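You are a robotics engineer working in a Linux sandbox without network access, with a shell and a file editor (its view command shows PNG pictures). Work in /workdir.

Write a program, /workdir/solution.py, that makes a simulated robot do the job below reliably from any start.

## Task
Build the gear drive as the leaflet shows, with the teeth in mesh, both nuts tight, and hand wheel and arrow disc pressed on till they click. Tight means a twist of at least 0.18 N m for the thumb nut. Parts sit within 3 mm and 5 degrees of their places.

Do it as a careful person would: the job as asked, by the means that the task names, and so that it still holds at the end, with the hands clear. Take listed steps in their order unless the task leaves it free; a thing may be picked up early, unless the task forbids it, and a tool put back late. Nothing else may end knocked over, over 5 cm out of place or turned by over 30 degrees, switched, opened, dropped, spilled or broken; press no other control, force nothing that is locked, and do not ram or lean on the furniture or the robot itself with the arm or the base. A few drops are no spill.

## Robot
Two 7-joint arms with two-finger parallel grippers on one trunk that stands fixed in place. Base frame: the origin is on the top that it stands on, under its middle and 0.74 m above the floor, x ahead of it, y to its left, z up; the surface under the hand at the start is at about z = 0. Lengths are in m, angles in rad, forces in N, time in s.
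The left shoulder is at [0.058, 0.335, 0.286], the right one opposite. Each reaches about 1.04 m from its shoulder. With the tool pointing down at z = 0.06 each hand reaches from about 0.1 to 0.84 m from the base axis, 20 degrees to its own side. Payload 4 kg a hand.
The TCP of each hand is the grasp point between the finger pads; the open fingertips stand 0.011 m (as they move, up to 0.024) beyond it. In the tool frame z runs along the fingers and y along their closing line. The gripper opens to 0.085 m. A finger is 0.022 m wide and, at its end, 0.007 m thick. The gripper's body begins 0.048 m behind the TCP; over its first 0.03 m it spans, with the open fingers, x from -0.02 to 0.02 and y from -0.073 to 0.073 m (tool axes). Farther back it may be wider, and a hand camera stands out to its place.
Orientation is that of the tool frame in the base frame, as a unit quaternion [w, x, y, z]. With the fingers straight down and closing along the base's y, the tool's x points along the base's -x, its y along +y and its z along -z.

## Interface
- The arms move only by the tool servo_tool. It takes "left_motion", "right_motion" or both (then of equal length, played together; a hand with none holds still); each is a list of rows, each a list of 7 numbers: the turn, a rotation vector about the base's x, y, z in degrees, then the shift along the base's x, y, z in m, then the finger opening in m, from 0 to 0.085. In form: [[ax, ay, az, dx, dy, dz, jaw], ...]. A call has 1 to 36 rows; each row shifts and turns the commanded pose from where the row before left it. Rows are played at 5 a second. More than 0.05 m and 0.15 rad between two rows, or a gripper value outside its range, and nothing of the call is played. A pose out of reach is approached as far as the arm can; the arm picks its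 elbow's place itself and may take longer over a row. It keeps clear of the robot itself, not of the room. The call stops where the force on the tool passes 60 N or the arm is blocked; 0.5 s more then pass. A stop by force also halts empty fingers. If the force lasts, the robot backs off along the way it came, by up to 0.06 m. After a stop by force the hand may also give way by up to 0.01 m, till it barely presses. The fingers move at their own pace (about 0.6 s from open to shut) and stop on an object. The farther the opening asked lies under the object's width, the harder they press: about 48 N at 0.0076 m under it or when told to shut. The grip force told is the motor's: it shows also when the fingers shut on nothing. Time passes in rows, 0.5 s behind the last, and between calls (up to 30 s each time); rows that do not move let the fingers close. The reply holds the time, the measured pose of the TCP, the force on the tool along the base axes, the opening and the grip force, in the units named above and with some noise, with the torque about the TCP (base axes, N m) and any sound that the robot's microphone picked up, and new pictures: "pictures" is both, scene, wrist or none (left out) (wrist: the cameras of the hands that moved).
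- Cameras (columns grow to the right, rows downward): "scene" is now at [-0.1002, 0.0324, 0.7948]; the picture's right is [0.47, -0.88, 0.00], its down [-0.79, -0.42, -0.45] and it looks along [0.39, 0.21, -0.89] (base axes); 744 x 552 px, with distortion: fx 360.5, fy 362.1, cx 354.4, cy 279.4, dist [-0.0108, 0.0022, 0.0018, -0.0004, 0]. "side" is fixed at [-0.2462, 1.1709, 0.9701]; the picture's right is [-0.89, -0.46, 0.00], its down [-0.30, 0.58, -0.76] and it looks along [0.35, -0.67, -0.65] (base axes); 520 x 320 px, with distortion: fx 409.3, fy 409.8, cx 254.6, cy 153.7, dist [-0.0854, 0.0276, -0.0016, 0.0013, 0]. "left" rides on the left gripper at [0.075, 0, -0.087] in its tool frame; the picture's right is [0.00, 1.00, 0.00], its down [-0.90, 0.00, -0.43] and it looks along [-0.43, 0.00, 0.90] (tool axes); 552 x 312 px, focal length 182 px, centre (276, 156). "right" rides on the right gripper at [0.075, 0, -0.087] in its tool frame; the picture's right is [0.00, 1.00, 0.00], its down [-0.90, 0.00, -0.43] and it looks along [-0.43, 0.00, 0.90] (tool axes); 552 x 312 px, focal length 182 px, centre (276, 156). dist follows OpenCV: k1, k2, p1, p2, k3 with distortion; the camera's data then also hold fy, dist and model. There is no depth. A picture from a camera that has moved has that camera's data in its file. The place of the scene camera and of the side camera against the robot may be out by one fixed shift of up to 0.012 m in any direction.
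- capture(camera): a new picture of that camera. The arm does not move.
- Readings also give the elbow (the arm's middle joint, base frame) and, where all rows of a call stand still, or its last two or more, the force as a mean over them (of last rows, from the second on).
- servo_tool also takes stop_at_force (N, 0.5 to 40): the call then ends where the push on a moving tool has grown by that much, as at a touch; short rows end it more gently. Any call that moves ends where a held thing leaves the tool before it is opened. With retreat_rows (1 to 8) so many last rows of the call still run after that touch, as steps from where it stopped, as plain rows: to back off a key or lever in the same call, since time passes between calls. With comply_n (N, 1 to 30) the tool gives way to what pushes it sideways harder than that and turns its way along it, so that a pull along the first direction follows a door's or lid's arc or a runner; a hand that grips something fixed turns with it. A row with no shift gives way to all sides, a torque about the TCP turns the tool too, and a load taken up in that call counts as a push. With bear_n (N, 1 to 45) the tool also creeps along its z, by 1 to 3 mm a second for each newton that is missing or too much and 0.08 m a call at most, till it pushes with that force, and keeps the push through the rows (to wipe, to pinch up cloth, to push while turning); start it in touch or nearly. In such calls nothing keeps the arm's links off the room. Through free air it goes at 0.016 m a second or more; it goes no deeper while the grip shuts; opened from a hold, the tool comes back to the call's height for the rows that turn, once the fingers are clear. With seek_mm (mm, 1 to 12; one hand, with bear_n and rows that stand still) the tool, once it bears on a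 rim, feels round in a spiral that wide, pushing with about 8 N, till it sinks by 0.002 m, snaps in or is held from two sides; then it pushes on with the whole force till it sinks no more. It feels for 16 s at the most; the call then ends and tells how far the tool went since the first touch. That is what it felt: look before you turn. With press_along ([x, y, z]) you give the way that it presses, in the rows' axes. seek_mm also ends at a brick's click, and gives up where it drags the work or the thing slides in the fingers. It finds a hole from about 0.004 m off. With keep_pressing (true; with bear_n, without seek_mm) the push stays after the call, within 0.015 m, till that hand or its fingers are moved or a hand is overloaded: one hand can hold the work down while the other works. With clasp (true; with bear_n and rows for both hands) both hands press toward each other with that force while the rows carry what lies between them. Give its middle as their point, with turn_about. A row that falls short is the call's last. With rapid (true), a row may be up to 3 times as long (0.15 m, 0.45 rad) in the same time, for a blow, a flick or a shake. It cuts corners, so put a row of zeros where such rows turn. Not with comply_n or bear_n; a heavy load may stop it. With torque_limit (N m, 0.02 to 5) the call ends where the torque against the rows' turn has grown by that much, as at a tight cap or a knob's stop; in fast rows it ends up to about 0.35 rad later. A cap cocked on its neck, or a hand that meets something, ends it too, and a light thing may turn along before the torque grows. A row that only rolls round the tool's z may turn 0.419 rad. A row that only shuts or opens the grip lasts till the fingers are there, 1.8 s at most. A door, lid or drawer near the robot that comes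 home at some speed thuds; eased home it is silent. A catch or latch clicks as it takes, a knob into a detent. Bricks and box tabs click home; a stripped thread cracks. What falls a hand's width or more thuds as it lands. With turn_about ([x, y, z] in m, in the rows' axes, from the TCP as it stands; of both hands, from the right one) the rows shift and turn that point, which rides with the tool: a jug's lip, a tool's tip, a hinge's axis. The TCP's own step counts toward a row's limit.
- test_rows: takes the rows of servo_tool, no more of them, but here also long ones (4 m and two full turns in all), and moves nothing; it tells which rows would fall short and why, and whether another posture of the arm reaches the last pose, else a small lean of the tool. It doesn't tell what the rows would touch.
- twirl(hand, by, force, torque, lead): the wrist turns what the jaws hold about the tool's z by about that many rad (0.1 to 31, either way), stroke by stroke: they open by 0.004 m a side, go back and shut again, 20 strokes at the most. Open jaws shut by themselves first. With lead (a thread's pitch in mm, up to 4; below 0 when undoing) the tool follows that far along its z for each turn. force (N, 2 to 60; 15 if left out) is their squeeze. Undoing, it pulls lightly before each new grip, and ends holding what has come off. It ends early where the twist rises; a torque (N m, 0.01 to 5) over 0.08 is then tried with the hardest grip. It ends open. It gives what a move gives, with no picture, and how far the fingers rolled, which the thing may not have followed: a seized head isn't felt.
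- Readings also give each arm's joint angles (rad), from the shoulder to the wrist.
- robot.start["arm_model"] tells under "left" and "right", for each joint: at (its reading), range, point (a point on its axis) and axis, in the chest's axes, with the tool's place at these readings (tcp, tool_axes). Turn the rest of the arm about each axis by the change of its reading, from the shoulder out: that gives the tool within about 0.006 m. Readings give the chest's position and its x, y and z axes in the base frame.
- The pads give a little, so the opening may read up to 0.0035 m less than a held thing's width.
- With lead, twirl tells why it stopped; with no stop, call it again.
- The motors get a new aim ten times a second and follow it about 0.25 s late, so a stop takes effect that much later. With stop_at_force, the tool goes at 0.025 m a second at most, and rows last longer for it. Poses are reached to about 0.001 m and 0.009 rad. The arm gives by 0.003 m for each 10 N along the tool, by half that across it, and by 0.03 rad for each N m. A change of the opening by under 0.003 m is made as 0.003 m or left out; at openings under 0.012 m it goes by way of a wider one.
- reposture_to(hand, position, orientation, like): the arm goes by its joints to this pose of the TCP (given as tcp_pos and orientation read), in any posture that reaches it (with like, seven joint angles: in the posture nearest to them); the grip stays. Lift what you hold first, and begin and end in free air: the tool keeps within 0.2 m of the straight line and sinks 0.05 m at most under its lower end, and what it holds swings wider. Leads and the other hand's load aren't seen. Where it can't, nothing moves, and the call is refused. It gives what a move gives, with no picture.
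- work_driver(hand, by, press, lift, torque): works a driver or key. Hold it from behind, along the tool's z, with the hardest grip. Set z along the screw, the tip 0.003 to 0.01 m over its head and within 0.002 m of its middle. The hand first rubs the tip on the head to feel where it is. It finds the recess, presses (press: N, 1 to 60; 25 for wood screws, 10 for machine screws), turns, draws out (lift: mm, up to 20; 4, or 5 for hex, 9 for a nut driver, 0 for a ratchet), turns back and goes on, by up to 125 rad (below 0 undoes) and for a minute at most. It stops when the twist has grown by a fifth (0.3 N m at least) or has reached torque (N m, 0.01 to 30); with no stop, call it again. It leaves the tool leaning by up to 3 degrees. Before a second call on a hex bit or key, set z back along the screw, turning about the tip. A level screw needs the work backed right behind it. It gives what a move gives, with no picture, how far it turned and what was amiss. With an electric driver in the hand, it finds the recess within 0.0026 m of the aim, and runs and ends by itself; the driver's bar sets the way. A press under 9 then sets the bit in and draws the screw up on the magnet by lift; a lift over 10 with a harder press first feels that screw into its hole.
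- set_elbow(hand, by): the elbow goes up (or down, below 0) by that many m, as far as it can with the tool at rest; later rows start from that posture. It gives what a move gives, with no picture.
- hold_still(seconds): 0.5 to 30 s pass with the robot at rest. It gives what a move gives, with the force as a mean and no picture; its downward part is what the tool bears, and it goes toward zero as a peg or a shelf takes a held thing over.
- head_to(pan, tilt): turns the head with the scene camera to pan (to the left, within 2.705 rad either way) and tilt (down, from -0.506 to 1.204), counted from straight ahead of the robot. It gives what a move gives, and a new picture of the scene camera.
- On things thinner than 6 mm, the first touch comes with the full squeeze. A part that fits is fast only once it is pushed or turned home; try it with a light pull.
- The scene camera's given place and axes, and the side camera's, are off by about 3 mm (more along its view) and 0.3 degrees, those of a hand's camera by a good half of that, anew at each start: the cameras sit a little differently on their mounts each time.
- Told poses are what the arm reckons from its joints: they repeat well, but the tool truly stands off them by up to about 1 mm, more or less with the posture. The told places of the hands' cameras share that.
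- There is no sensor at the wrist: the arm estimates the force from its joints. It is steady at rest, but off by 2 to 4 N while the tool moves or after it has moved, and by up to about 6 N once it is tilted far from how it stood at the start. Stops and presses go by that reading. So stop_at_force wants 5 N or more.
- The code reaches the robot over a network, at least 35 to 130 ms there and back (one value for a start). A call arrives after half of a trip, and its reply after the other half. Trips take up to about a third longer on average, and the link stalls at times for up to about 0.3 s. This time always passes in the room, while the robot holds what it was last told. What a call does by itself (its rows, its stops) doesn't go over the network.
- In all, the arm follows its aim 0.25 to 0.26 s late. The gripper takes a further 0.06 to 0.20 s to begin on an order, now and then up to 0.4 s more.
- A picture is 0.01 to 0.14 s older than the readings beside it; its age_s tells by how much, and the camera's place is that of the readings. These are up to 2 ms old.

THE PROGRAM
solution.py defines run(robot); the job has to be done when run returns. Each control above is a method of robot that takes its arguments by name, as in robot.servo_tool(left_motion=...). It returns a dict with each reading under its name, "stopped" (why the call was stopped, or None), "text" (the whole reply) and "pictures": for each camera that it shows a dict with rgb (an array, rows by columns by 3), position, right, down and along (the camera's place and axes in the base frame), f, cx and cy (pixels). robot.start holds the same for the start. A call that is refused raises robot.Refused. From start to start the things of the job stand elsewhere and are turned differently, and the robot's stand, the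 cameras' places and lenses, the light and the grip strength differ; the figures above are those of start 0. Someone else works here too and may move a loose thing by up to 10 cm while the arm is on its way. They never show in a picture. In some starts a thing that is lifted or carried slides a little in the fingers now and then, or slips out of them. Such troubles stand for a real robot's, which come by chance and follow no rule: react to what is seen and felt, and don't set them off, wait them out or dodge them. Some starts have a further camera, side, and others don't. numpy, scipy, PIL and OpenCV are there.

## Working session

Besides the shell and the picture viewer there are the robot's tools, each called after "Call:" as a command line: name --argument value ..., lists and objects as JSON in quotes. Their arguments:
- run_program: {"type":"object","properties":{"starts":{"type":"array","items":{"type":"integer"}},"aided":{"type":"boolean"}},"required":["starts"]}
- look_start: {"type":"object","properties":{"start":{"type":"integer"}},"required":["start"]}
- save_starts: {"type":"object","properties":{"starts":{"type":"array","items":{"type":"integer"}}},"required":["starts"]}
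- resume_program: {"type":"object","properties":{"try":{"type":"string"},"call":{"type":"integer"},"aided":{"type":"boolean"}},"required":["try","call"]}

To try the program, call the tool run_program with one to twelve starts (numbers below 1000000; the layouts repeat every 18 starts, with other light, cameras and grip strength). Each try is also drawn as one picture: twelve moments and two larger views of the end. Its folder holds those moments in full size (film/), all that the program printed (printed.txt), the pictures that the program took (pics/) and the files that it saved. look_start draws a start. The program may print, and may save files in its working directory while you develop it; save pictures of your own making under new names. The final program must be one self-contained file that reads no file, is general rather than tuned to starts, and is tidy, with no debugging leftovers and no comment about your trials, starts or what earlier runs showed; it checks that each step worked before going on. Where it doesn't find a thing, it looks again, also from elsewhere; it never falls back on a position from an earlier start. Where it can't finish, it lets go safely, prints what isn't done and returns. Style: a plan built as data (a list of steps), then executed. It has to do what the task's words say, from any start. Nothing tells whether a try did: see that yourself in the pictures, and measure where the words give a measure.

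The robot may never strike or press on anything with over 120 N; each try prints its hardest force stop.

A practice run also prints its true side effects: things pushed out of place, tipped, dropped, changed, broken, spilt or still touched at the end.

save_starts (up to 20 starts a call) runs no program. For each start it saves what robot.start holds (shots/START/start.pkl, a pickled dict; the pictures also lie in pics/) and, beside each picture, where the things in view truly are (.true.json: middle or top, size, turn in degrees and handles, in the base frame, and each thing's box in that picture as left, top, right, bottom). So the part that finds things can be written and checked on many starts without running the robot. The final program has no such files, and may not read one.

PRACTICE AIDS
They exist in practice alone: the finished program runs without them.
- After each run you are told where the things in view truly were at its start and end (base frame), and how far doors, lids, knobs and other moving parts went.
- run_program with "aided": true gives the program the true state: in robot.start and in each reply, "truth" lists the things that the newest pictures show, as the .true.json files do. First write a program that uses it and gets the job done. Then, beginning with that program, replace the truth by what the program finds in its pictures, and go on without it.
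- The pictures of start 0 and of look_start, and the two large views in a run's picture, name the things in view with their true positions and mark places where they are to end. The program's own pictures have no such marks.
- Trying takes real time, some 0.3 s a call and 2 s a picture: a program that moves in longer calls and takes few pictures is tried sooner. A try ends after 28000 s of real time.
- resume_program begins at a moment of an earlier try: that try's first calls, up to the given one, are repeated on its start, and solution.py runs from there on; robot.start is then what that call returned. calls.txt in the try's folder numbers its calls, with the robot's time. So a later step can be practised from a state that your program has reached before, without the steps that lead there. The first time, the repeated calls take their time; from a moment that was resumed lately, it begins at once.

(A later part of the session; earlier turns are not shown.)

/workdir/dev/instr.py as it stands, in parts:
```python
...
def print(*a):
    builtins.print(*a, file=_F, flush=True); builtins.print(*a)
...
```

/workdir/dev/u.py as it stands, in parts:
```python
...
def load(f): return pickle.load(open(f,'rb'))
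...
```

```bash
cd /workdir && sed -n 331,640p dev/src/40_job.py
```

```text
    def take_back(self, arm, part, place):
        """Takes a part off its shaft again."""
        arm.jaw = part.width + 10 * MM
        poses, _, costs = ways_to_take(part, place)
        costs += 2 * crowding(poses, self.assembly_points(), part.width, arm.jaw)
        self.grasp(arm, part, place, tool_frame(self.hover(arm, poses, costs)))

    def hover(self, arm, poses, costs):
        """Stops a little short of the best of the poses that the arm can get to. Returns that pose."""
        stops = poses_that_put([0, 0, 0.035], poses[:, :3], poses[:, 3], poses[:, 4])
        return poses[self.approach(arm, stops, costs, poses)]

    def grasp(self, arm, part, place, goal):
        """Goes on to the goal, shuts the fingers on the part, sees how it sits in them and lifts it."""
        opened = arm.jaw
        for force in (7, 9):
            if not arm.play(arm.line(goal, 3 * MM), stop_at_force=force) or apart(arm.tool, goal)[0] < 2 * MM:
                break
        else:
            tips = combinations([-0.011, 0, 0.011], np.array([-1, 1]) * (opened / 2 + 3 * MM), [fingertip(opened)])
            self.bumps = np.vstack([self.bumps, carry(arm.tool, tips.T)])
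            raise Setback(f"the fingers met something beside the {part.name}")
        arm.set_jaw(part.width - 10 * MM)
        if abs(arm.width - part.width) > 2.5 * MM:
            arm.set_jaw(opened)
            raise Setback(f"the fingers did not close on the {part.name}")
        view = arm.look()
        grip = within(view.tool, place)
        grip[1, 3] = 0
        held, share = fit(part, [view], view.tool @ grip, IN_HAND, reaches=(3, 2, 1.5))
        arm.load, arm.grip = part, within(view.tool, held)
        self.sounds.clear()
        log("   grip", grip[:3, 3] / MM, arm.grip[:3, 3] / MM, f"w {arm.width} share {share:.2f}")  #DEV
        self.carry_on(arm, arm.rise)

    def carry_on(self, arm, move):
        """Makes a move with a load, and notes where to look for it should it have been lost."""
        try:
            return move()
        finally:
            self.last_seen = frame(*arm.tool[:2, 3], 0, yaw_of(arm.tool @ arm.grip))

    def check_grip(self, arm, view):
        """Makes sure that the load is still held, and measures how far it has slid along the fingers."""
        part, expected = arm.load, view.tool @ arm.grip
        held, share = fit(part, [view], expected, IN_HAND, reaches=(3, 2, 1.5))
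        slid, slid_share = max((fit(part, [view], view.tool @ frame(z=by * MM) @ arm.grip, ON_AXIS, reaches=(2, 1.5))
                                for by in range(-10, 11, 2)), key=lambda result: result[1])
        log("   grip check", (within(view.tool, held) - arm.grip)[:3, 3] / MM, f"{apart(held, expected)[1] / DEG:.1f} w {arm.width} share {share:.2f} slid", (within(view.tool, slid) - arm.grip)[:3, 3] / MM, f"{slid_share:.2f}")  #DEV
        compare(part, expected)  #DEV
        if slid_share > share + 0.1 * (apart(held, expected)[0] < MM) and apart(slid, expected)[0] > 1.5 * MM:
            expected, held, share = slid, slid, slid_share
        if abs(arm.width - part.width) > 2.5 * MM or share < 0.25 or apart(held, expected)[0] > 2 * MM:
            raise Setback(f"the {part.name} has slipped in the fingers")
        arm.grip = within(view.tool, between(expected, held, [0.5])[0])

    def set_aside(self, arm, step):
        """Stands the load on a bare spot, from where an arm can take it straight to its place."""
        patch, part = self.table.patch, arm.load
        room = patch.distance(~self.table.bare)
        spots = patch.xy[::5, ::5][(room[::5, ::5] > 0.04) & (length(patch.xy[::5, ::5] - self.bed[:2, 3]) < 0.4)]
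        index, spins = combinations(range(len(spots)), YAWS).reshape(2, -1)
        points = np.c_[spots[index.astype(int)], 0 * spins]
        ends = arm.poses_to_stand(points, spins)
        straight = poses_that_put([0, 0, 0.025], points, spins, 0)
        handy = np.max([each.reaches(straight).reshape(-1, len(YAWS)).mean(1) * (1 if self.serves(each, step) else 0.5)
                        for each in self.arms], 0)
        margin = patch.read(room, carry(tool_frame(ends) @ arm.grip, part.rims[::5, :3])).min(1)
        costs = (10 * (1 - handy[index.astype(int)]) + 20 * (margin < 0.025) - 30 * np.minimum(margin, 0.06)
                 + 2 * length(points - self.bed[:3, 3]) + length(points - arm.aim[:3, 3]))
        stops = ends + [0, 0, 0.035, 0, 0]
        for _ in range(4):
            point = points[self.carry_on(arm, lambda: self.approach(arm, stops, costs, ends))]
            view, near = arm.look(), Patch(point, part.width / 2 + 0.015, MM)
            foreign = ~view.shows("wood") & ~view.covered([(part, view.tool @ arm.grip)])
            if not near.grow(view.flatten(foreign, near, 0) > 0.5, -5 * MM).any():
                break
            costs += 50 * (length(points - point) < 0.08)
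        for force in (6, 8):
            arm.lower(min(arm.foot + 4 * MM, arm.tips - 0.5 * MM), force)
            if min(arm.foot, arm.tips) < 8 * MM:
                break
        self.last_seen = frame(*point, yaw_of(arm.tool @ arm.grip))
        arm.let_go()
        arm.rise()

    # ------------------------------------------------------------ the steps

    def mount(self, step):
        """Puts a part on its shaft, peg or stud, and sees that it sits there."""
        if step not in self.built:
            self.deliver(step)
        arm = max(self.arms, key=lambda arm: 2 * (arm in self.out) + self.serves(arm, step))
        place = self.inspect(arm, step)
        if place[2, 3] > (step.z + 3) * MM:
            self.take_back(arm, step.part, arm.bed @ place)
            del self.built[step]
            self.carry_on(arm, lambda: self.slide_on(arm, step))
            raise Setback(f"the {step.part.name} hung above its seat")
        self.built[step] = step.seat(yaw_of(place))

    def deliver(self, step):
        """Fetches a part and slides it on, by way of the table if it needs another grip or the other hand."""
        if self.bed is None:
            self.bed = next(self.leads(BED), None)
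            if self.bed is None:
                raise Setback("the bed is nowhere to be seen")
        for _ in range(4):
            arm, view, place = self.find(step)
            with suppress(OutOfReach):
                if self.take(arm, step, view, place):
                    return self.carry_on(arm, lambda: self.slide_on(arm, step))
            log("   another way")  #DEV
            self.free_hands(step)
        raise Setback(f"no arm can bring the {step.part.name} to its place")

    def spins(self, step):
        """The turns against the bed at which a part may go on."""
        if step.meshes:
            driver = next(place for done, place in self.built.items() if done.part is step.meshes)
            return -yaw_of(driver) * SMALL / LARGE + np.arange(LARGE) * TURN / LARGE
        return np.arange(0, TURN - 0.01, step.part.symmetry if step.part.symmetry >= np.pi else 6 * DEG)

    def slide_on(self, arm, step):
        """Brings the load over its place, lowers it as far as the fingertips may go and lets go."""
        part, spins = step.part, yaw_of(arm.bed) + self.spins(step)
        above = np.array([step.x, 0, step.entry + 10]) * MM
        stops = arm.poses_to_stand(carry(arm.bed, above), spins)
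        ends = stops - [0, 0, above[2] - step.z * MM, 0, 0]
        costs = 3 * crowding(ends, self.assembly_points(), part.width, part.width + 10 * MM)
        roomy = costs < 5
        costs += np.abs(np.sin(stops[:, 3] - yaw_of(arm.bed)))
        spin = spins[roomy][self.approach(arm, stops[roomy], costs[roomy], ends[roomy])]
        for dx, dy in [(0, 0), (1.5, 0), (-1.5, 0), (0, 1.5), (0, -1.5)]:
            view = arm.look()
            self.check_grip(arm, view)
            self.check_bed(arm, view)
            pose = arm.poses_to_stand(carry(arm.bed, above), [spin])[0]
            pose[:3] += carry(frame(yaw=pose[3]), [dx * MM, dy * MM, 0])
            arm.glide(arm.line(tool_frame(pose)))
            bottom = step.z * MM + max(-5 * MM, arm.foot - arm.tips)
            if bottom > (step.z + 5 if step.meshes else step.entry - 4) * MM:
                raise Setback(f"the {part.name} has slid too far up the fingers")
            for turn in (0, 4, -8, 12, 0) if step.meshes else (0, 0):
                arm.lower(arm.foot - bottom, 7)
                log("   lowered", f"gap {arm.foot / MM - step.z:.1f}", within(arm.bed, arm.tool @ arm.grip)[:2, 3] / MM - [step.x, 0])  #DEV
                if arm.foot < max((step.z + 2.2) * MM, bottom + 1.5 * MM):
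                    self.built[step] = step.seat(yaw_of(within(arm.bed, arm.tool @ arm.grip)))
                    return arm.let_go()
                if turn and arm.foot < (step.entry - 2) * MM:
                    held = arm.aim @ arm.grip
                    arm.play(arm.line(held @ frame(z=2 * MM, yaw=turn * DEG) @ np.linalg.inv(arm.grip)))
            arm.glide(arm.line(frame(z=above[2] - arm.foot) @ arm.aim, 0.02))
        raise Setback(f"the {part.name} does not go down")

    def inspect(self, arm, step):
        """Looks for the part on its shaft, seated or not. Returns its frame in the bed's."""
        arm.rise()
        for slant in (None, 15 * DEG, 30 * DEG):
            self.calibrate(arm)
            seat = arm.bed @ self.built.get(step, step.seat())
            view = self.look_at(arm, seat[:3, 3], 0.2, slant) if slant else arm.look()
            if slant:
                self.check_bed(arm, view)
            elif apart(view.tool, seat)[0] > TRAVEL:
                continue
            fits = [fit(step.part, [view], seat @ frame(z=up * MM), ON_AXIS, reaches=(3, 2, 1.5))
                    for up in np.arange(0, step.entry - step.z + 1, 3)]
            place, share = max(fits, key=lambda found: found[1] - 0.1 * ((found[0] - seat)[2, 3] > 3 * MM))
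            log("   inspect", within(seat, place)[:3, 3] / MM, f"{yaw_of(within(seat, place)) / DEG:.1f} share {share:.2f}")  #DEV
            compare(step.part, place)  #DEV
            if share > 0.35:
                return within(arm.bed, place)
        self.built.pop(step, None)
        raise Setback(f"the {step.part.name} is not at its place")

    def confirm(self, arm, step):
        """Makes sure that the part is down on its seat."""
        if self.inspect(arm, step)[2, 3] > (step.z + 3) * MM:
            raise Setback(f"the {step.part.name} is not down on its seat")

    def nut_poses(self, bed, step, yaws, tilt):
        """The tool poses that have the fingertips at the nut, as far as it has been run down."""
        height = (step.z + 3 + 11 * abs(np.sin(tilt))) * MM + max(0, 6 * MM - PITCH * self.turned / TURN)
        return poses_that_put([0, 0, fingertip(NUT.width)], carry(bed, [step.x * MM, 0, height]), yaws, tilt)

    def free_yaws(self, step, arm, tilt):
        """The longest run of yaws, in rising order, through which an arm can turn the nut."""
        yaws = np.arange(0, 2 * TURN, 6 * DEG)
        poses = self.nut_poses(self.bed, step, yaws, tilt)
        able = np.all([arm.reaches(poses + [0, 0, up, 0, 0]) for up in (-6 * MM, 0.03)], 0)
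        able &= self.table.room(arm, poses) > 0.015
        runs = [run[able[run]] for run in np.split(np.arange(len(yaws)), np.flatnonzero(~able))]
        return yaws[max(runs, key=len)][:54]

    def reach_for_nut(self, step):
        """Puts the open fingers round the nut. Returns the arm, its tilt and the yaws between which it can turn."""
        def merit(way):
            arm, tilt = way
            return (len(self.free_yaws(step, arm, tilt)) * (1 - abs(tilt) if tilt else 4)
                    * (1 + 0.2 * (arm in self.out)) * 0.7 ** self.tries[arm])

        arm, tilt = max(itertools.product(self.arms, np.arange(-20, 21, 10) * DEG), key=merit)
        self.tries[arm] += 1
        self.calibrate(arm)
        yaws, arm.jaw = self.free_yaws(step, arm, tilt), NUT.width + 10 * MM
        ends = self.nut_poses(arm.bed, step, yaws, tilt)
        off_middle = np.abs(np.arange(len(yaws)) - len(yaws) / 2) / 5
        yaw = yaws[self.approach(arm, ends + [0, 0, 0.03, 0, 0], off_middle, ends)]
        self.check_bed(arm, arm.look())
        if arm.play(arm.line(tool_frame(self.nut_poses(arm.bed, step, [yaw], tilt)[0]), 3 * MM), stop_at_force=9):
            raise Setback("the fingers met something beside the nut")

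        def can_turn_to(end):
            poses = self.nut_poses(arm.bed, step, np.linspace(yaw, end + 0.1 * np.sign(end - yaw), 12), tilt)
            return self.table.room(arm, poses).min() > 0.01 and arm.can_follow(tool_frame(poses))

        limits = yaws[[-1, 0]] if tilt else yaw + arm.joints[6] + np.array([2.65, -2.65])
        start, end = (next(filter(can_turn_to, np.linspace(limit, yaw, 20)), yaw) for limit in limits)
        if start - end < 35 * DEG:
            raise OutOfReach(f"the {arm.name} arm has no room to turn the nut")
        return arm, tilt, start, end

    def tighten(self, step):
        """Runs a nut down its stud, stroke by stroke, and pulls it tight."""
        arm, tilt, start, end = self.reach_for_nut(step)
        middle, opened = (start + end) / 2, arm.jaw

        def yaw():
            return middle + wrap(pose_of(arm.aim)[3] - middle)

        def bit_by_bit(angle):
            return np.linspace(0, angle, int(abs(angle) / (0.14 if tilt else 0.38)) + 2)

        def stroke(begin, angle, squeeze, **options):
            """Takes the nut, turns it and lets go. Returns the twist that it stood at the end."""
            first, *rest = tool_frame(self.nut_poses(arm.bed, step, yaw() + bit_by_bit(begin - yaw()), tilt))
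            arm.glide([*arm.line(first), *rest])
            arm.set_jaw(NUT.width - squeeze)
            if not 0 < NUT.width + MM - arm.width < 2.7 * MM:
                arm.set_jaw(opened)
                raise Setback("the fingers did not close on the nut")
            nut, turns = arm.aim @ frame(z=fingertip(NUT.width), pitch=tilt), bit_by_bit(angle)[1:]
            stopped = arm.play(nut @ frame(z=PITCH * turns / TURN, yaw=turns) @ within(nut, arm.aim), **options)
            twist = arm.twist
            arm.set_jaw(opened)
            self.turned += begin - yaw()
            log("   stroke", f"{(begin - yaw()) / DEG:.0f}/{angle / DEG:.0f} twist {twist - arm.twist:.2f} turns {self.turned / TURN:.1f}", (arm.tool - arm.aim)[:3, 3] / MM, (stopped or "")[25:60])  #DEV
            return np.inf if stopped and options else twist - arm.twist

        # The grip is light till the nut resists, lest the bed turn along; the hard one goes by small angles.
        pulls = []
        for _ in range(80):
            if max(pulls[-3:], default=0) < 0.15:
                angle = min(start - end, max(5.8 * TURN - self.turned, 100 * DEG))
                if stroke(start, angle, 3 * MM, torque_limit=0.2) < 0.08 and self.turned < 8 * TURN:
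                    continue
            pulls.append(stroke(start - len(pulls) % 5 * 6 * DEG, 6 * DEG, NUT.width))
            if pulls[-1] > TIGHT and max(pulls[-4:-1], default=0) > TIGHT:
                return self.confirm(arm, step)
        raise Setback("the nut does not come tight")

    def heard_click(self):
        return any("snap" in sound or "click" in sound for sound in self.sounds)

    def press(self, step):
        """Presses a part down with the fingertips till it clicks."""
        arm = max(self.arms, key=lambda arm: 3 * self.serves(arm, step) + (arm in self.out) - 0.6 * self.tries[arm])
        self.tries[arm] += 1
        self.calibrate(arm)
        arm.jaw = step.part.width - 24 * MM
        yaws = yaw_of(arm.bed) + np.array([0, 180, 15, 195, -15, 165]) * DEG
        top = carry(arm.bed, [step.x * MM, 0, step.z * MM + step.part.prisms[0].high])
        ends = poses_that_put([0, 0, fingertip(arm.jaw)], top, yaws, 0)
        self.approach(arm, ends + [0, 0, 0.008, 0, 0], np.arange(6) // 2, ends)
        for force in (25, 40):
            arm.lower(0.025, force)
            log("   pressed", force, f"{(arm.tool[2, 3] - ends[0, 2]) / MM:.1f}", arm.reading[arm.name + "_force"], self.sounds)  #DEV
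            if self.heard_click():
                break
        else:
            arm.play([arm.aim] * 10, bear_n=45)
        self.confirm(arm, step)
        if not self.heard_click():
            raise Setback(f"the {step.part.name} did not click")


def run(robot):
    job, steps = Job(robot), list(PLAN)
    while steps and job.do(steps[0]):
        steps.pop(0)
    job.finish((steps or PLAN)[0])
    print("Not done: " + "; ".join(map(str, steps)) if steps else "The gear drive is built.")
```

```bash
cd /workdir && cat dev/src/30_vision.py; cat dev/instr.py; cat dev/rv.py; cat dev/sm.sh; cat dev/track.py; cat dev/tr.py
```

```text
# ---------------------------------------------------------------- seeing

# Hues as log(red / green) and log(blue / green), both counted from those of the wooden top.
# Some colours have a second, paler hue that they take on in bright light.
HUES = {"wood": [(0.03, -0.04)], "grey": [(-0.2, 0.27)], "tray": [(-0.49, 0.29)], "cloth": [(-0.95, 0.32)],
        "blue": [(-0.71, 0.84)], "green": [(-0.95, -0.3), (-0.6, -0.05)], "red": [(0.85, 0.16), (0.5, 0.15)],
        "yellow": [(0, -1.1), (-0.15, -0.35)], "orange": [(0.45, -0.6), (0.17, -0.3)]}


def wood_tone(tones):
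    """The tone of the wooden top: the warmest one that fills a good part of the picture."""
    warmth = np.where((tones[:, 0] > 0.05) & (tones[:, 2] > 4), tones[:, 0] - tones[:, 1], 0)
    levels = np.arange(1.2, 0.2, -0.02)
    shares = np.array([np.mean(np.abs(warmth - level) < 0.04) for level in levels])
    level = levels[np.argmax(shares >= min(0.07, shares.max()))]
    return np.median(tones[np.abs(warmth - level) <= max(0.1, np.abs(warmth - level).min())], 0)


def classify(rgb):
    """The log brightness of each pixel, and for each colour the pixels that show it."""
    light = np.log(rgb + 10)
    tone = np.dstack([light[..., 0] - light[..., 1], light[..., 2] - light[..., 1], light.mean(2)])
    tone -= wood_tone(tone[::3, ::3].reshape(-1, 3))
    nearest = np.argmin([np.min([length(tone[..., :2] - hue) for hue in hues], 0) for hues in HUES.values()], 0)
    colours = {name: nearest == index for index, name in enumerate(HUES)}
    ground = np.float32(colours["wood"] | colours["tray"])
    lit = cv2.blur(ground * (tone[..., 2] + 0.3 * colours["tray"]), (41, 41))
    shade = tone[..., 2] - lit / (cv2.blur(ground, (41, 41)) + 0.02)
    neutral = cv2.dilate(cv2.erode(np.uint8(colours["grey"]), np.ones((3, 3))), np.ones((7, 7))) > 0
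    colours.update(white=(neutral & (shade > 0.15)) | (colours["grey"] & (shade > 0.05)),
                   black=neutral & (shade < -0.35 - 0.25 * colours["tray"]),
                   grey=colours["grey"] & (shade < 0.3))
    return tone[..., 2], colours


class Patch:
    """A square grid of cells, level, round a point."""

    def __init__(self, centre, reach, cell):
        self.centre, self.cell, self.half = np.array(centre[:2], float), cell, int(round(reach / cell))
        steps = np.arange(-self.half, self.half + 1) * cell
        self.xy = np.stack(np.meshgrid(steps, steps), -1) + self.centre

    def cells(self, points):
        return (points[..., :2] - self.centre) / self.cell + self.half

    def read(self, layer, points):
        cells = np.round(self.cells(points)).astype(int).clip(0, 2 * self.half)
        return layer[cells[..., 1], cells[..., 0]]

    def grow(self, mask, by):
        """The mask widened by a length, or narrowed if that is below 0."""
        if by < 0:
            return ~self.grow(~mask, -by)
        return self.distance(mask) <= by + 1e-6

    def distance(self, mask):
        return cv2.distanceTransform(np.uint8(~mask), cv2.DIST_L2, 5) * self.cell


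def paint(size, shape, place, project):
    """The mask that a part covers under a projection."""
    fine = np.zeros((5 * size[0], 5 * size[1]), np.uint8)
    for faces in shape.faces(place):
        for face in np.int32(np.round(5 * project(faces).clip(-2000, 4000))):
            cv2.fillPoly(fine, [face], 1)
    return fine[::5, ::5] > 0


def camera_frame(picture):
    camera = np.eye(4)
    camera[:3] = np.transpose([picture[key] for key in ("right", "down", "along", "position")])
    return camera


class View:
    """A picture with its camera, and the colour that each pixel shows."""

    def __init__(self, picture, correction=np.eye(4)):
        self.camera = camera_frame(picture) @ correction
        self.eye = self.camera[:3, 3]
        self.focal = np.array([picture["f"], picture.get("fy", picture["f"])])
        self.centre = np.array([picture["cx"], picture["cy"]]) - 0.5
        self.dist = picture.get("dist", np.zeros(5))
        self.rgb = cv2.GaussianBlur(np.float32(picture["rgb"]), (0, 0), 0.6)
        self.hidden = np.zeros(self.rgb.shape[:2], bool)
        self.light, self.colours = classify(self.rgb)

    def shows(self, *names):
        return np.any([self.colours[name] for name in names], 0) & ~self.hidden

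    def field(self):
        """The middle of what the picture shows of the table, and how far round it to search."""
        return ((0.3, 0.0), 0.7) if self.eye[2] > 0.6 else (self.eye[:2], self.eye[2])

    def project(self, points):
        local = (points - self.eye) @ self.camera[:3, :3]
        x, y = np.moveaxis(local[..., :2] / np.maximum(local[..., 2:], 0.01), -1, 0).clip(-4, 4)
        k1, k2, p1, p2, k3 = self.dist
        r2 = x * x + y * y
        radial = 1 + r2 * (k1 + r2 * (k2 + r2 * k3))
        bent = [x * radial + 2 * p1 * x * y + p2 * (r2 + 2 * x * x),
                y * radial + 2 * p2 * x * y + p1 * (r2 + 2 * y * y)]
        return np.stack(bent, -1) * self.focal + self.centre

    def read(self, layer, points):
        """A layer of the picture at a table of points; 0 outside the picture."""
        return cv2.remap(np.float32(layer), np.float32(self.project(points)), None, cv2.INTER_LINEAR)

    def flatten(self, layer, patch, z):
        """A layer of the picture laid on the level plane at height z."""
        return self.read(layer, np.dstack([patch.xy, np.full(patch.xy.shape[:2], z)]))

    def shadow(self, shape, place, patch, z):
        """What a part covers of the level plane at height z."""
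        def onto_plane(points):
            rays = points - self.eye
            return patch.cells(self.eye + rays * (z - self.eye[2]) / rays[..., 2:])
        return paint(patch.xy.shape, shape, place, onto_plane)

    def covered(self, things):
        """The pixels that the gripper or any of the (shape, place) pairs hide, with a margin."""
        mask = self.hidden.copy()
        mask[[0, -1]] = mask[:, [0, -1]] = True
        for shape, place in things:
            mask |= paint(mask.shape, shape, place, self.project)
        return cv2.dilate(np.uint8(mask), np.ones((5, 5), np.uint8)) > 0

    def nearest_edges(self, pixels, normals, reach):
        """How far along each normal the picture has an edge, in pixels, and how plain it is (0 to 1)."""
        steps = np.arange(-reach - 0.75, reach + 0.8, 0.25)
        lines = np.float32(pixels[:, None] + steps[:, None] * normals[:, None])
        profile = cv2.remap(self.rgb, lines, None, cv2.INTER_CUBIC, borderMode=cv2.BORDER_REPLICATE)
        slope = length(profile[:, 4:] - profile[:, :-4])
        before, here, after, steps = slope[:, :-2], slope[:, 1:-1], slope[:, 2:], steps[3:-3]
        peaks = np.where((here >= before) & (here > after), here, 0)
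        best = np.arange(len(pixels)), np.argmax(peaks * np.exp(-(steps / reach) ** 2), 1)
        bend = np.maximum(2 * here[best] - before[best] - after[best], 1e-6)
        offsets = steps[best[1]] + 0.125 * np.clip((after[best] - before[best]) / bend, -1, 1)
        return offsets, np.clip((peaks[best] - 3) / 20, 0, 1)


def align(shape, views, places, freedom, others=(), reaches=(4, 3, 2, 1.5)):
    """Finds the values at which the shape's edges lie on those of the pictures.

    `places(values)` gives its frame in each view, `freedom` the likely size of each value and
    `others` the things that may hide it. Returns the values and the share of the edges seen.
    """
    freedom = np.array(freedom, float)
    values, each = 0 * freedom, np.eye(len(freedom))
    open_pixels = [np.float32(~view.covered(others)) for view in views]
    for reach in reaches:
        found = []
        tried = zip(*(places((values + change) * freedom) for change in [0, *(0.001 * each)]))
        for view, is_open, (place, *nudged) in zip(views, open_pixels, tried):
            points, ways = shape.edges(carry(np.linalg.inv(place), view.eye), view.focal[0])
            seen = view.read(is_open, carry(place, points)[None])[0] > 0.9
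            if seen.sum() < 6:
                continue
            pixels = view.project(carry(place, points[seen]))
            along = view.project(carry(place, points[seen] + 1e-4 * ways[seen])) - pixels
            normals = unit(along)[:, ::-1] * [1, -1]
            rates = ((view.project(carry(np.array(nudged), points[seen])) - pixels) * normals).sum(2)
            found.append(np.column_stack([*(rates / 0.001), *view.nearest_edges(pixels, normals, reach)]))
        if not found:
            return 0 * freedom, 0.0
        found = np.vstack(found)
        rates, offsets, plain, step = found[:, :-2], found[:, -2], found[:, -1], 0 * values
        for tolerance in np.geomspace(reach / 2, 0.4, 5):
            weighted = rates.T * plain / (1 + ((offsets - rates @ step) / tolerance) ** 2)
            step = np.linalg.solve(weighted @ rates + each, weighted @ offsets - values)
        values += step
    return values * freedom, float(np.mean(plain * np.exp(-((offsets - rates @ step) / 0.7) ** 2)))


def fit(shape, views, start, freedom, others=(), reaches=(4, 3, 2, 1.5)):
    """The shape's frame near `start`, and the share of its edges that the views show there."""
    values, share = align(shape, views, lambda v: [start @ nudge(v)] * len(views), freedom, others, reaches)
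    return start @ nudge(values), share


LEVEL = (5 * MM, 5 * MM, 0, 0, 0, 0.2)
UPRIGHT = (5 * MM, 5 * MM, 5 * MM, 0, 0, 0.2)
ANYHOW = (5 * MM, 5 * MM, 5 * MM, 0.2, 0.2, 0.2)
IN_HAND = (2 * MM, MM, 0, 0, 0, 0.1)
ON_AXIS = (0.4 * MM, 0.4 * MM, 2 * MM, 0, 0, 0.07)


def fit_any_spin(shape, views, start, freedom, others=()):
    """The best fit of a part whose turn about its own axis is not known."""
    step = 20 * DEG if shape.symmetry > np.pi else 4.5 * DEG
    spins = [0] if shape in (BAR, BED) else np.arange(0, max(shape.symmetry, step), step)
    return max((fit(shape, views, start @ frame(yaw=spin), freedom, others) for spin in spins),
               key=lambda result: result[1])


def resting_place(shape, views, start, level):
    """A loose part's frame: flat on the surface at `level`, unless the views show otherwise."""
    middle = frame(z=shape.prisms[0].high / 2)
    centre, eye = (start @ middle)[:3, 3], views[0].eye
    centre = eye + (centre - eye) * (level + middle[2, 3] - eye[2]) / (centre[2] - eye[2])
    flat, flat_share = fit(shape, views, frame(*centre[:2], level, yaw_of(start)), LEVEL)
    tipped = [flat @ middle @ frame(yaw=yaw, pitch=20 * DEG) @ frame(yaw=-yaw) @ np.linalg.inv(middle)
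              for yaw in YAWS[::4]]
    place, share = max((fit(shape, views, each, ANYHOW) for each in [start, flat, *tipped]), key=lambda r: r[1])
    log("   resting", f"level {level} flat {flat_share:.2f} free {share:.2f} lean {lean_of(place) / DEG:.1f}", (place - flat)[:3, 3] / MM)  #DEV
    differs = lean_of(place) > 6 * DEG or abs(place[2, 3] - level) > 3 * MM
    return place if len(views) > 1 and differs and share > flat_share + 0.08 else flat


def label_contrast(view, bed):
    """How much redder the line by the word TURN shows than that by SLOW."""
    lines = [[(side * x, -27.2, 10) for x in range(40, 81, 2)] for side in (-1, 1)]
    colours = np.log(view.read(view.rgb, carry(bed, np.array(lines) * MM)) + 10)
    turn, slow = (colours[..., 0] - colours[..., 2]).mean(1)
    return turn - slow


def find_leaflet(view):
    """The frame at the middle of the leaflet's foot, with x pointing behind it."""
    ground = view.shows("wood", "tray")
    printed = view.shows("white") & (cv2.blur(np.abs(cv2.Laplacian(view.light, -1)), (21, 21)) > 0.02)
    face = [(z * np.tan(LEAN), y, z) for z in (0.08, 0.14, 0.2) for y in np.linspace(-0.16, 0.16, 5)]

    def border(out):
        sides = [(z * np.tan(LEAN), side * (LEAFLET[1] + out), z) for side in (-1, 1) for z in np.linspace(0.01, 0.08, 5)]
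        return sides + [(-out, y, 0) for y in np.linspace(-0.18, 0.18, 10)]

    def share(layer, points):
        found = view.read(cv2.blur(np.float32(layer), (5, 5)), carry(places, points).reshape(41 * 41, -1, 3))
        return found.reshape(len(places), -1).mean(1)

    best = np.array([0.45, 0, 0])
    for gap, spans in ((0.025, [0.3, 0.7, 1.2]), (0.008, [0.03, 0.04, 0.1])):
        x, y, yaw = choices = combinations(*np.linspace(best - spans, best + spans, 41).T)
        places = frame(x, y, 0, yaw)
        index = np.argmax(share(ground, border(gap)) - share(ground, border(-gap)) + share(printed, face))
        best = choices[:, index]
    log("   leaflet", best[:2] / MM, best[2] / DEG)  #DEV
    return places[index]


def spot(view, shape, centre, reach, z=TRAY / 2):
    """Where a part seems to stand, within reach of a point: a list of (likeness, frame).

    The likeness is how much more the part's colour shows inside its outline than round it.
    """
    long = shape in (BAR, BED)
    plane, cell = z + shape.prisms[0].high, (3 if long else 1 + view.eye[2]) * MM
    near = Patch(centre, shape.radius + shape.height + 0.01, cell)
    patch = Patch(centre, reach + near.half * cell, cell)
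    own, seen, ground, grey = (view.flatten(view.shows(*colours), patch, plane)
                               for colours in ([shape.colour], view.colours, ["wood", "tray"], ["grey"]))

    def share(layer, mask):
        return cv2.filter2D(layer, -1, np.float32(mask) / mask.sum(), borderType=cv2.BORDER_CONSTANT)

    def likeness(yaw):
        body = view.shadow(shape, frame(*centre[:2], z, yaw), near, plane)
        edge, ring = near.grow(body, 5 * MM) & ~body, near.grow(body, 11 * MM) & ~near.grow(body, 5 * MM)
        inside = share(own, body) / np.maximum(share(seen, body), 0.7)
        contrast = inside - share(own, ring) - 0.6 * np.maximum(share(own, edge) - 0.2, 0)
        return contrast * np.minimum(1, share(1.3 * ground + 0.6 * grey, ring))

    yaws = np.arange(0, np.pi, 2 * DEG) if long else [0.0]
    scores = np.array([likeness(yaw) for yaw in yaws])
    best, found = scores.max(0), []
    while best.max() > 0.3:
        peak = np.unravel_index(best.argmax(), best.shape)
        if np.abs(patch.xy[peak] - patch.centre).max() <= reach + 3 * MM:
            found.append((float(best[peak]), frame(*patch.xy[peak], z, yaws[scores[:, peak[0], peak[1]].argmax()])))
        best[length(patch.xy - patch.xy[peak]) < 1.5 * shape.radius] = 0
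    return found


def scan(view, shape, centre, reach):
    """Like spot, best first, but tile by tile, since a tall part's outline changes across a picture."""
    count = 1 if shape in (BAR, BED) else int(np.ceil(reach / (0.15 * view.eye[2])))
    steps = (2 * np.arange(count) + 1 - count) * reach / count
    levels = {BED: [0], BAR: [0, RIM]}.get(shape, [TRAY / 2])
    found = [hit for *shift, z in itertools.product(steps, steps, levels)
             for hit in spot(view, shape, np.add(centre[:2], shift), reach / count, z)]
    return sorted(found, key=lambda hit: -hit[0])


def surroundings(view, shape, place):
    """What the fingers could meet round a part, as points: plain things, and specks that may be pegs.

    Also tells the height of the surface under it.
    """
    patch = Patch(place[:2, 3], 0.085, MM)
    wood, tray, seen = (view.flatten(view.shows(*colours), patch, RIM) > 0.5
                        for colours in (["wood"], ["tray"], view.colours))
    seen = patch.grow(seen, -3 * MM)
    own = patch.grow(view.shadow(shape, place, patch, RIM), 2 * MM)
    things = patch.grow(patch.grow(seen & ~wood & ~tray & ~own, -1.5 * MM), 1.5 * MM)
    inside = np.zeros(tray.shape, np.uint8)
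    core = cv2.findNonZero(np.uint8(patch.grow(tray, -3 * MM)))
    if core is not None:
        cv2.fillConvexPoly(inside, cv2.convexHull(core), 1)
    inside = patch.grow(inside > 0, 3 * MM)
    rim = inside & patch.grow(seen & ~inside, 5 * MM)
    light = view.flatten(view.light, patch, TRAY)
    specks = np.abs(light - cv2.medianBlur(cv2.medianBlur(light, 5), 5)) > 0.07
    specks &= patch.grow(tray, -8 * MM) & ~own
    points = np.dstack([patch.xy, np.where(things, 0.03, RIM)])
    sparse = np.indices(tray.shape).sum(0) % 4 == 0
    level = place[2, 3] if shape is BAR else TRAY * inside[patch.half, patch.half]
    return points[(things | rim) & sparse], points[specks], level




# ---- DEV instrumentation
import pickle, traceback, time
np.set_printoptions(precision=1, suppress=True, linewidth=200)
_S = dict(t=0, truth=[], n=0, call=0, trace=[])
import builtins
_F = open('log.txt', 'w')
def log(*a): builtins.print(f"[{_S['t']:5.0f} c{_S['call']} p{_S['n']}]", *a, file=_F, flush=True)
def print(*a):
    builtins.print(*a, file=_F, flush=True); builtins.print(*a)
def trace(arm, chunk, options):
    d = within(chunk[-1], arm.tool)
    _S['trace'].append((_S['call'], _S['t'], arm.name, len(chunk), options, pose_of(chunk[-1]), pose_of(arm.tool), arm.reading[arm.name + '_joint angles'], arm.reading['stopped'], arm.reading[arm.name + '_force']))
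    if arm.reading.get('heard'): log('   heard', arm.reading['heard'])
    if 'out of reach' in arm.reading['text']: log('   !!', arm.reading['text'][:200].replace('\n', ' '))
def keep(arm, picture, view):
    pickle.dump(dict(pic=picture, arm=arm.name, corr=arm.correction, tool=view.tool, width=arm.width, truth=_S['truth'], bed=arm.bed, load=arm.load and arm.load.name, grip=arm.grip,
                     who=[f.name for f in traceback.extract_stack()[-6:-2]]), open(f"v{_S['n']:03d}.pkl", 'wb'))
def compare(part, place):
    T = [t for t in _S['truth'] if part.name in t['name']]
    if T:
        c = carry(place, [0, 0, part.height / 2]); t = min(T, key=lambda t: length(c - t['centre']))
        log('   vs truth', (c - t['centre']) / MM, f"spin {wrap(yaw_of(place) - t['yaw'] * DEG, part.symmetry or (TURN if part is BED else 1e-9)) / DEG:.1f} lean {lean_of(place) / DEG:.0f}/{t['tilt']} foot {t['foot_top_z'][0]}")
class _Robot:
    def __init__(s, r): s.r = r; s.start = r.start; s.Refused = r.Refused
    def __getattr__(s, k):
        def f(**kw):
            d = getattr(s.r, k)(**kw); _S['call'] += 1
            _S['t'] = d.get('time_s', _S['t'])
            if k == 'capture':
                _S['n'] += 1; _S['truth'] = d.get('truth', [])
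                if kw['camera'] in ('scene', 'side'): pickle.dump(dict(pic=d['pictures'][kw['camera']], arm=None, truth=_S['truth'], who=['scene']), open(f"v{_S['n']:03d}.pkl", 'wb'))
            return d
        return f
_run = run
def run(robot):
    t0 = time.time(); c0 = time.process_time()
    try: _run(_Robot(robot))
    finally:
        pickle.dump(_S['trace'], open('trace.pkl', 'wb')); log(f'real {time.time() - t0:.0f} s, cpu {time.process_time() - c0:.0f} s')
import sys,glob,pickle
sys.path.insert(0,'/workdir/dev')
from u import tile
exec(''.join(open(f).read() for f in sorted(glob.glob('/workdir/dev/src/*.py'))))
np.set_printoptions(precision=2, suppress=True, linewidth=200)
VERB=False
def log(*a):
    if VERB: print(*a)
def compare(*a): pass
PARTS={s.name:s for s in (BED,SHORT,TALL,RED,YELLOW,GREEN,BLUE,BAR,NUT,WHEEL,DISC)}
def rundir(run): return f'/workdir/runs/{run}'
def rv(run,n):
    d=pickle.load(open(f'{rundir(run)}/v{n:03d}.pkl','rb'))
    v=View(d['pic'],d.get('corr',np.eye(4))); v.d=d; v.raw=d['pic']['rgb']
    if d['arm']:
        v.tool=d['tool']; m=np.zeros(v.hidden.shape,np.uint8)
        for b in gripper_blocks(d['width']): cv2.fillConvexPoly(m,cv2.convexHull(np.int32(v.project(carry(v.tool,b)).round())),1)
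        v.hidden=m>0
    return v
def truth(v,part): return [frame(*t['centre'][:2],t['foot_top_z'][0],t['yaw']*DEG) for t in v.d['truth'] if part.name in t['name']]
def overlay(v,shape,place,size=300,others=(),pad=10):
    P,W=shape.edges(carry(np.linalg.inv(place),v.eye),v.focal[0]); P=carry(place,P); q=v.project(P)
    ok=v.read(~v.covered(others),P[None])[0]>0.9
    qq=q[ok] if ok.sum()>3 else q
    c=(qq.min(0)+qq.max(0))/2; r=(qq.max(0)-qq.min(0)).max()/2+pad; s=size/2/r
    im=cv2.warpAffine(np.uint8(255*(v.raw[...,::-1]/255)**0.7),np.array([[s,0,size/2-s*c[0]],[0,s,size/2-s*c[1]]]),(size,size),flags=cv2.INTER_CUBIC)
    for a in q[ok]: cv2.circle(im,tuple(np.int32(((a-c)*s+size/2)*16)),14,(255,0,255),-1,cv2.LINE_AA,4)
    return im
import re
def step_parts(run):
    """picture number -> part of the current step"""
    out={}; cur=None
    for l in open(rundir(run)+'/log.txt'):
        m=re.match(r'\[ *\d+ c\d+ p(\d+)\] == \w+ the (.*) at',l)
        if m: out[int(m[1])+1]=PARTS[m[2]]
    res={}
    for n in range(1,len(glob.glob(rundir(run)+'/v*.pkl'))+1):
        cur=out.get(n,cur); res[n]=cur
    return res
def tagged(run,tag):
    return [int(re.match(r'\[ *\d+ c\d+ p(\d+)\]',l)[1]) for l in open(rundir(run)+'/log.txt') if re.match(r'\[[^]]*\] +'+tag,l)]
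def truth_t(v,part): 
    T=[t for t in v.d['truth'] if part.name in t['name']]
    return min(T,key=lambda t:length(t['centre'][:2]-carry(v.tool,[0,0,0.04])[:2])) if T else None
def tframe(t): return frame(*t['centre'][:2],t['foot_top_z'][0],t['yaw']*DEG)
#!/bin/bash
# brief log
grep -v -E "vs truth|resting|again|bed check|grip |test_rows|hits" runs/$1/${LOG:-log.txt} | cut -c1-${2:-150} | awk '{k=$0; sub(/^\[[^]]*\] */,"",k); split(k,a," "); key=a[1] a[2]; if(a[1]=="stroke") key="stroke"; if(key==last && (a[1]=="no"||a[1]=="stroke")) {n++} else {if(n) print "      ... x" n; n=0; print}; last=key}'
import sys,pickle,glob,numpy as np
run=sys.argv[1]; pat=sys.argv[2:] ; last={}
for f in sorted(glob.glob(f'/workdir/runs/{run}/v*.pkl')):
    d=pickle.load(open(f,'rb'))
    for t in d['truth']:
        if any(p in t['name'] for p in pat):
            cur=(*np.round(np.array(t['centre'])*1000).astype(int).tolist(),t['yaw'],t['tilt'])
            if last.get(t['name'])!=cur: print(f[-7:-4],d['who'][-2:],t['name'][:30],cur)
            last[t['name']]=cur
import sys,pickle,glob,numpy as np
np.set_printoptions(precision=2, suppress=True, linewidth=200)
T=pickle.load(open(glob.glob(f'/workdir/runs/{sys.argv[1]}/trace.pkl')[0],'rb'))
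a,b=int(sys.argv[2]),int(sys.argv[3]); m=int(sys.argv[4]) if len(sys.argv)>4 else 0
for c,t,arm,n,opt,aim,tool,q,st,F in T:
    if a<=c<=b and n>=m: print(c,int(t),arm[0],n,np.int32(tool[:3]*1000),np.int32(np.degrees(tool[3:])),'q',np.array(q),(st or '')[:40])
```

```bash
cd /workdir && for s in 20 21 24 26 27 30 31 33 34 35; do echo "== $s"; python dev/track.py 013_start$s leaflet tray | head -12; done
```

```text
== 20
001 ['scene'] gear tray (330, 540, 6, -90.0, 0)
004 ['find_bed', 'look_at'] fittings tray (345, 10, 7, -90.0, 0)
004 ['find_bed', 'look_at'] gear drive leaflet (602, 266, 133, -89.0, 0)
== 21
004 ['find_bed', 'look_at'] gear tray (330, 240, 6, -90.0, 0)
004 ['find_bed', 'look_at'] gear drive leaflet (590, 46, 133, -91.0, 0)
006 ['calibrate', 'look_at'] fittings tray (345, -290, 7, -90.0, 0)
== 24
004 ['find_bed', 'look_at'] gear tray (544, 431, 6, -135.0, 0)
004 ['find_bed', 'look_at'] gear drive leaflet (548, 47, 133, -136.0, 0)
004 ['find_bed', 'look_at'] fittings tray (178, 46, 7, -135.0, 0)
== 26
004 ['find_bed', 'look_at'] gear tray (544, 431, 6, -135.0, 0)
004 ['find_bed', 'look_at'] gear drive leaflet (498, 2, 133, -136.0, 0)
004 ['find_bed', 'look_at'] fittings tray (173, 61, 7, -134.0, 0)
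== 27
004 ['find_bed', 'look_at'] gear tray (280, 290, 6, -90.0, 0)
004 ['find_bed', 'look_at'] fittings tray (295, -240, 7, -90.0, 0)
004 ['find_bed', 'look_at'] gear drive leaflet (553, 29, 133, -89.0, 0)
== 30
004 ['find_bed', 'look_at'] fittings tray (345, -340, 7, -90.0, 0)
004 ['find_bed', 'look_at'] gear drive leaflet (599, -51, 133, -91.0, 0)
009 ['find', 'look_at'] gear tray (330, 190, 6, -90.0, 0)
== 31
004 ['find_bed', 'look_at'] fittings tray (331, -375, 7, -89.0, 0)
004 ['find_bed', 'look_at'] gear drive leaflet (588, -124, 133, -89.0, 0)
004 ['find_bed', 'look_at'] gear tray (330, 140, 6, -90.0, 0)
== 33
001 ['scene'] fittings tray (345, -390, 7, -90.0, 0)
004 ['find_bed', 'look_at'] gear drive leaflet (602, -108, 133, -90.0, 0)
004 ['find_bed', 'look_at'] gear tray (330, 140, 6, -90.0, 0)
023 ['find', 'look_at'] gear tray (327, 143, 6, -91.0, 0)
025 ['find', 'look_at'] gear tray (328, 147, 6, -91.0, 0)
027 ['find', 'look_at'] gear tray (322, 152, 6, -91.0, 0)
029 ['find', 'look_at'] gear tray (317, 157, 6, -92.0, 0)
== 34
004 ['find_bed', 'look_at'] fittings tray (180, 46, 7, -135.0, 0)
004 ['find_bed', 'look_at'] gear drive leaflet (548, 60, 133, -135.0, 0)
004 ['find_bed', 'look_at'] gear tray (544, 431, 6, -135.0, 0)
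== 35
001 ['scene'] fittings tray (345, -390, 7, -90.0, 0)
004 ['find_bed', 'look_at'] gear drive leaflet (595, -120, 133, -90.0, 0)
004 ['find_bed', 'look_at'] gear tray (330, 140, 6, -90.0, 0)
031 ['find', 'look_at'] gear tray (330, 146, 6, -92.0, 0)
```

```bash
cd /workdir && python - <<'E'
import pickle,glob
for f in sorted(glob.glob('runs/013_start26/v*.pkl')):
    d=pickle.load(open(f,'rb'))
    L=[t for t in d['truth'] if 'leaflet' in t['name']]
    print(f[-7:-4],d['arm'],d['who'][-2:], (L[0]['centre'],L[0]['tilt']) if L else None)
E
ls runs/013_start26 | grep -v '^v'; ls runs/013_start26/film
```

```text
001 None ['scene'] None
002 left ['survey', '<genexpr>'] None
003 right ['survey', '<genexpr>'] None
004 left ['find_bed', 'look_at'] ([0.498, 0.002, 0.133], 0)
005 left ['calibrate', 'look_at'] ([0.498, 0.002, 0.133], 0)
006 left ['calibrate', 'look_at'] ([0.498, 0.002, 0.133], 0)
007 left ['calibrate', 'look_at'] ([0.498, 0.002, 0.133], 0)
008 left ['calibrate', 'look_at'] ([0.498, 0.002, 0.133], 0)
009 left ['find', 'look_at'] None
010 left ['deliver', 'take'] None
011 left ['take', 'grasp'] None
012 left ['<lambda>', 'slide_on'] ([0.498, 0.002, 0.133], 0)
013 left ['mount', 'inspect'] ([0.498, 0.002, 0.133], 0)
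014 left ['find', 'look_at'] None
015 left ['deliver', 'take'] None
016 left ['take', 'grasp'] None
017 left ['<lambda>', 'slide_on'] ([0.498, 0.002, 0.133], 0)
018 left ['mount', 'inspect'] ([0.498, 0.002, 0.133], 0)
019 left ['find', 'look_at'] None
020 left ['deliver', 'take'] ([0.498, 0.002, 0.133], 0)
021 left ['take', 'grasp'] ([0.498, 0.002, 0.133], 0)
022 left ['<lambda>', 'slide_on'] ([0.498, 0.002, 0.133], 0)
023 left ['mount', 'inspect'] ([0.498, 0.002, 0.133], 0)
024 left ['find', 'look_at'] ([0.498, 0.002, 0.133], 0)
025 left ['deliver', 'take'] ([0.498, 0.002, 0.133], 0)
026 left ['take', 'grasp'] ([0.498, 0.002, 0.133], 0)
027 left ['<lambda>', 'slide_on'] ([0.498, 0.002, 0.133], 0)
028 left ['mount', 'inspect'] ([0.498, 0.002, 0.133], 0)
029 left ['find', 'look_at'] None
030 left ['deliver', 'take'] ([0.498, 0.002, 0.133], 0)
031 left ['take', 'grasp'] ([0.498, 0.002, 0.133], 0)
032 left ['<lambda>', 'slide_on'] ([0.498, 0.002, 0.133], 0)
033 left ['mount', 'inspect'] ([0.498, 0.002, 0.133], 0)
034 left ['find', 'look_at'] None
035 left ['deliver', 'take'] None
036 left ['take', 'grasp'] None
037 left ['<lambda>', 'slide_on'] ([0.498, 0.002, 0.133], 0)
038 left ['mount', 'inspect'] ([0.498, 0.002, 0.133], 0)
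039 left ['find', 'look_at'] ([0.498, 0.002, 0.133], 0)
040 left ['deliver', 'take'] ([0.498, 0.002, 0.133], 0)
041 left ['take', 'grasp'] ([0.498, 0.002, 0.133], 0)
042 left ['<lambda>', 'slide_on'] ([0.498, 0.002, 0.133], 0)
043 left ['mount', 'inspect'] ([0.498, 0.002, 0.133], 0)
044 left ['find', 'look_at'] ([0.498, 0.002, 0.133], 0)
045 left ['deliver', 'take'] ([0.498, 0.002, 0.133], 0)
046 left ['take', 'grasp'] ([0.498, 0.002, 0.133], 0)
047 left ['<lambda>', 'slide_on'] ([0.498, 0.002, 0.133], 0)
048 left ['mount', 'inspect'] ([0.498, 0.002, 0.133], 0)
049 right ['find_bed', 'look_at'] ([0.498, 0.002, 0.133], 0)
050 right ['calibrate', 'look_at'] ([0.498, 0.002, 0.133], 0)
051 right ['calibrate', 'look_at'] ([0.498, 0.002, 0.133], 0)
052 right ['calibrate', 'look_at'] ([0.498, 0.002, 0.133], 0)
053 right ['calibrate', 'look_at'] ([0.498, 0.002, 0.133], 0)
054 right ['find', 'look_at'] ([0.498, 0.002, 0.133], 0)
055 right ['deliver', 'take'] ([0.498, 0.002, 0.133], 0)
056 right ['take', 'grasp'] ([0.498, 0.002, 0.133], 0)
057 right ['<lambda>', 'slide_on'] ([0.498, 0.002, 0.133], 0)
058 right ['mount', 'inspect'] ([0.498, 0.002, 0.133], 0)
059 left ['tighten', 'reach_for_nut'] None
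060 left ['confirm', 'inspect'] None
061 left ['find', 'look_at'] None
062 left ['deliver', 'take'] None
063 left ['take', 'grasp'] None
064 left ['<lambda>', 'slide_on'] None
065 left ['mount', 'inspect'] None
066 left ['tighten', 'reach_for_nut'] None
067 left ['confirm', 'inspect'] None
068 left ['find', 'look_at'] None
069 left ['deliver', 'take'] None
070 left ['take', 'grasp'] None
071 left ['<lambda>', 'slide_on'] None
072 left ['mount', 'inspect'] None
073 left ['confirm', 'inspect'] None
074 left ['find', 'look_at'] None
075 left ['deliver', 'take'] None
076 left ['take', 'grasp'] None
077 left ['<lambda>', 'slide_on'] None
078 left ['mount', 'inspect'] None
079 left ['confirm', 'inspect'] None
calls.txt
film
film.png
log.txt
pics
printed.txt
solution.py
trace.pkl
00_0s.png
01_33s.png
02_75s.png
03_98s.png
04_124s.png
05_177s.png
06_234s.png
07_329s.png
08_416s.png
09_519s.png
10_714s.png
11_790s.png
```

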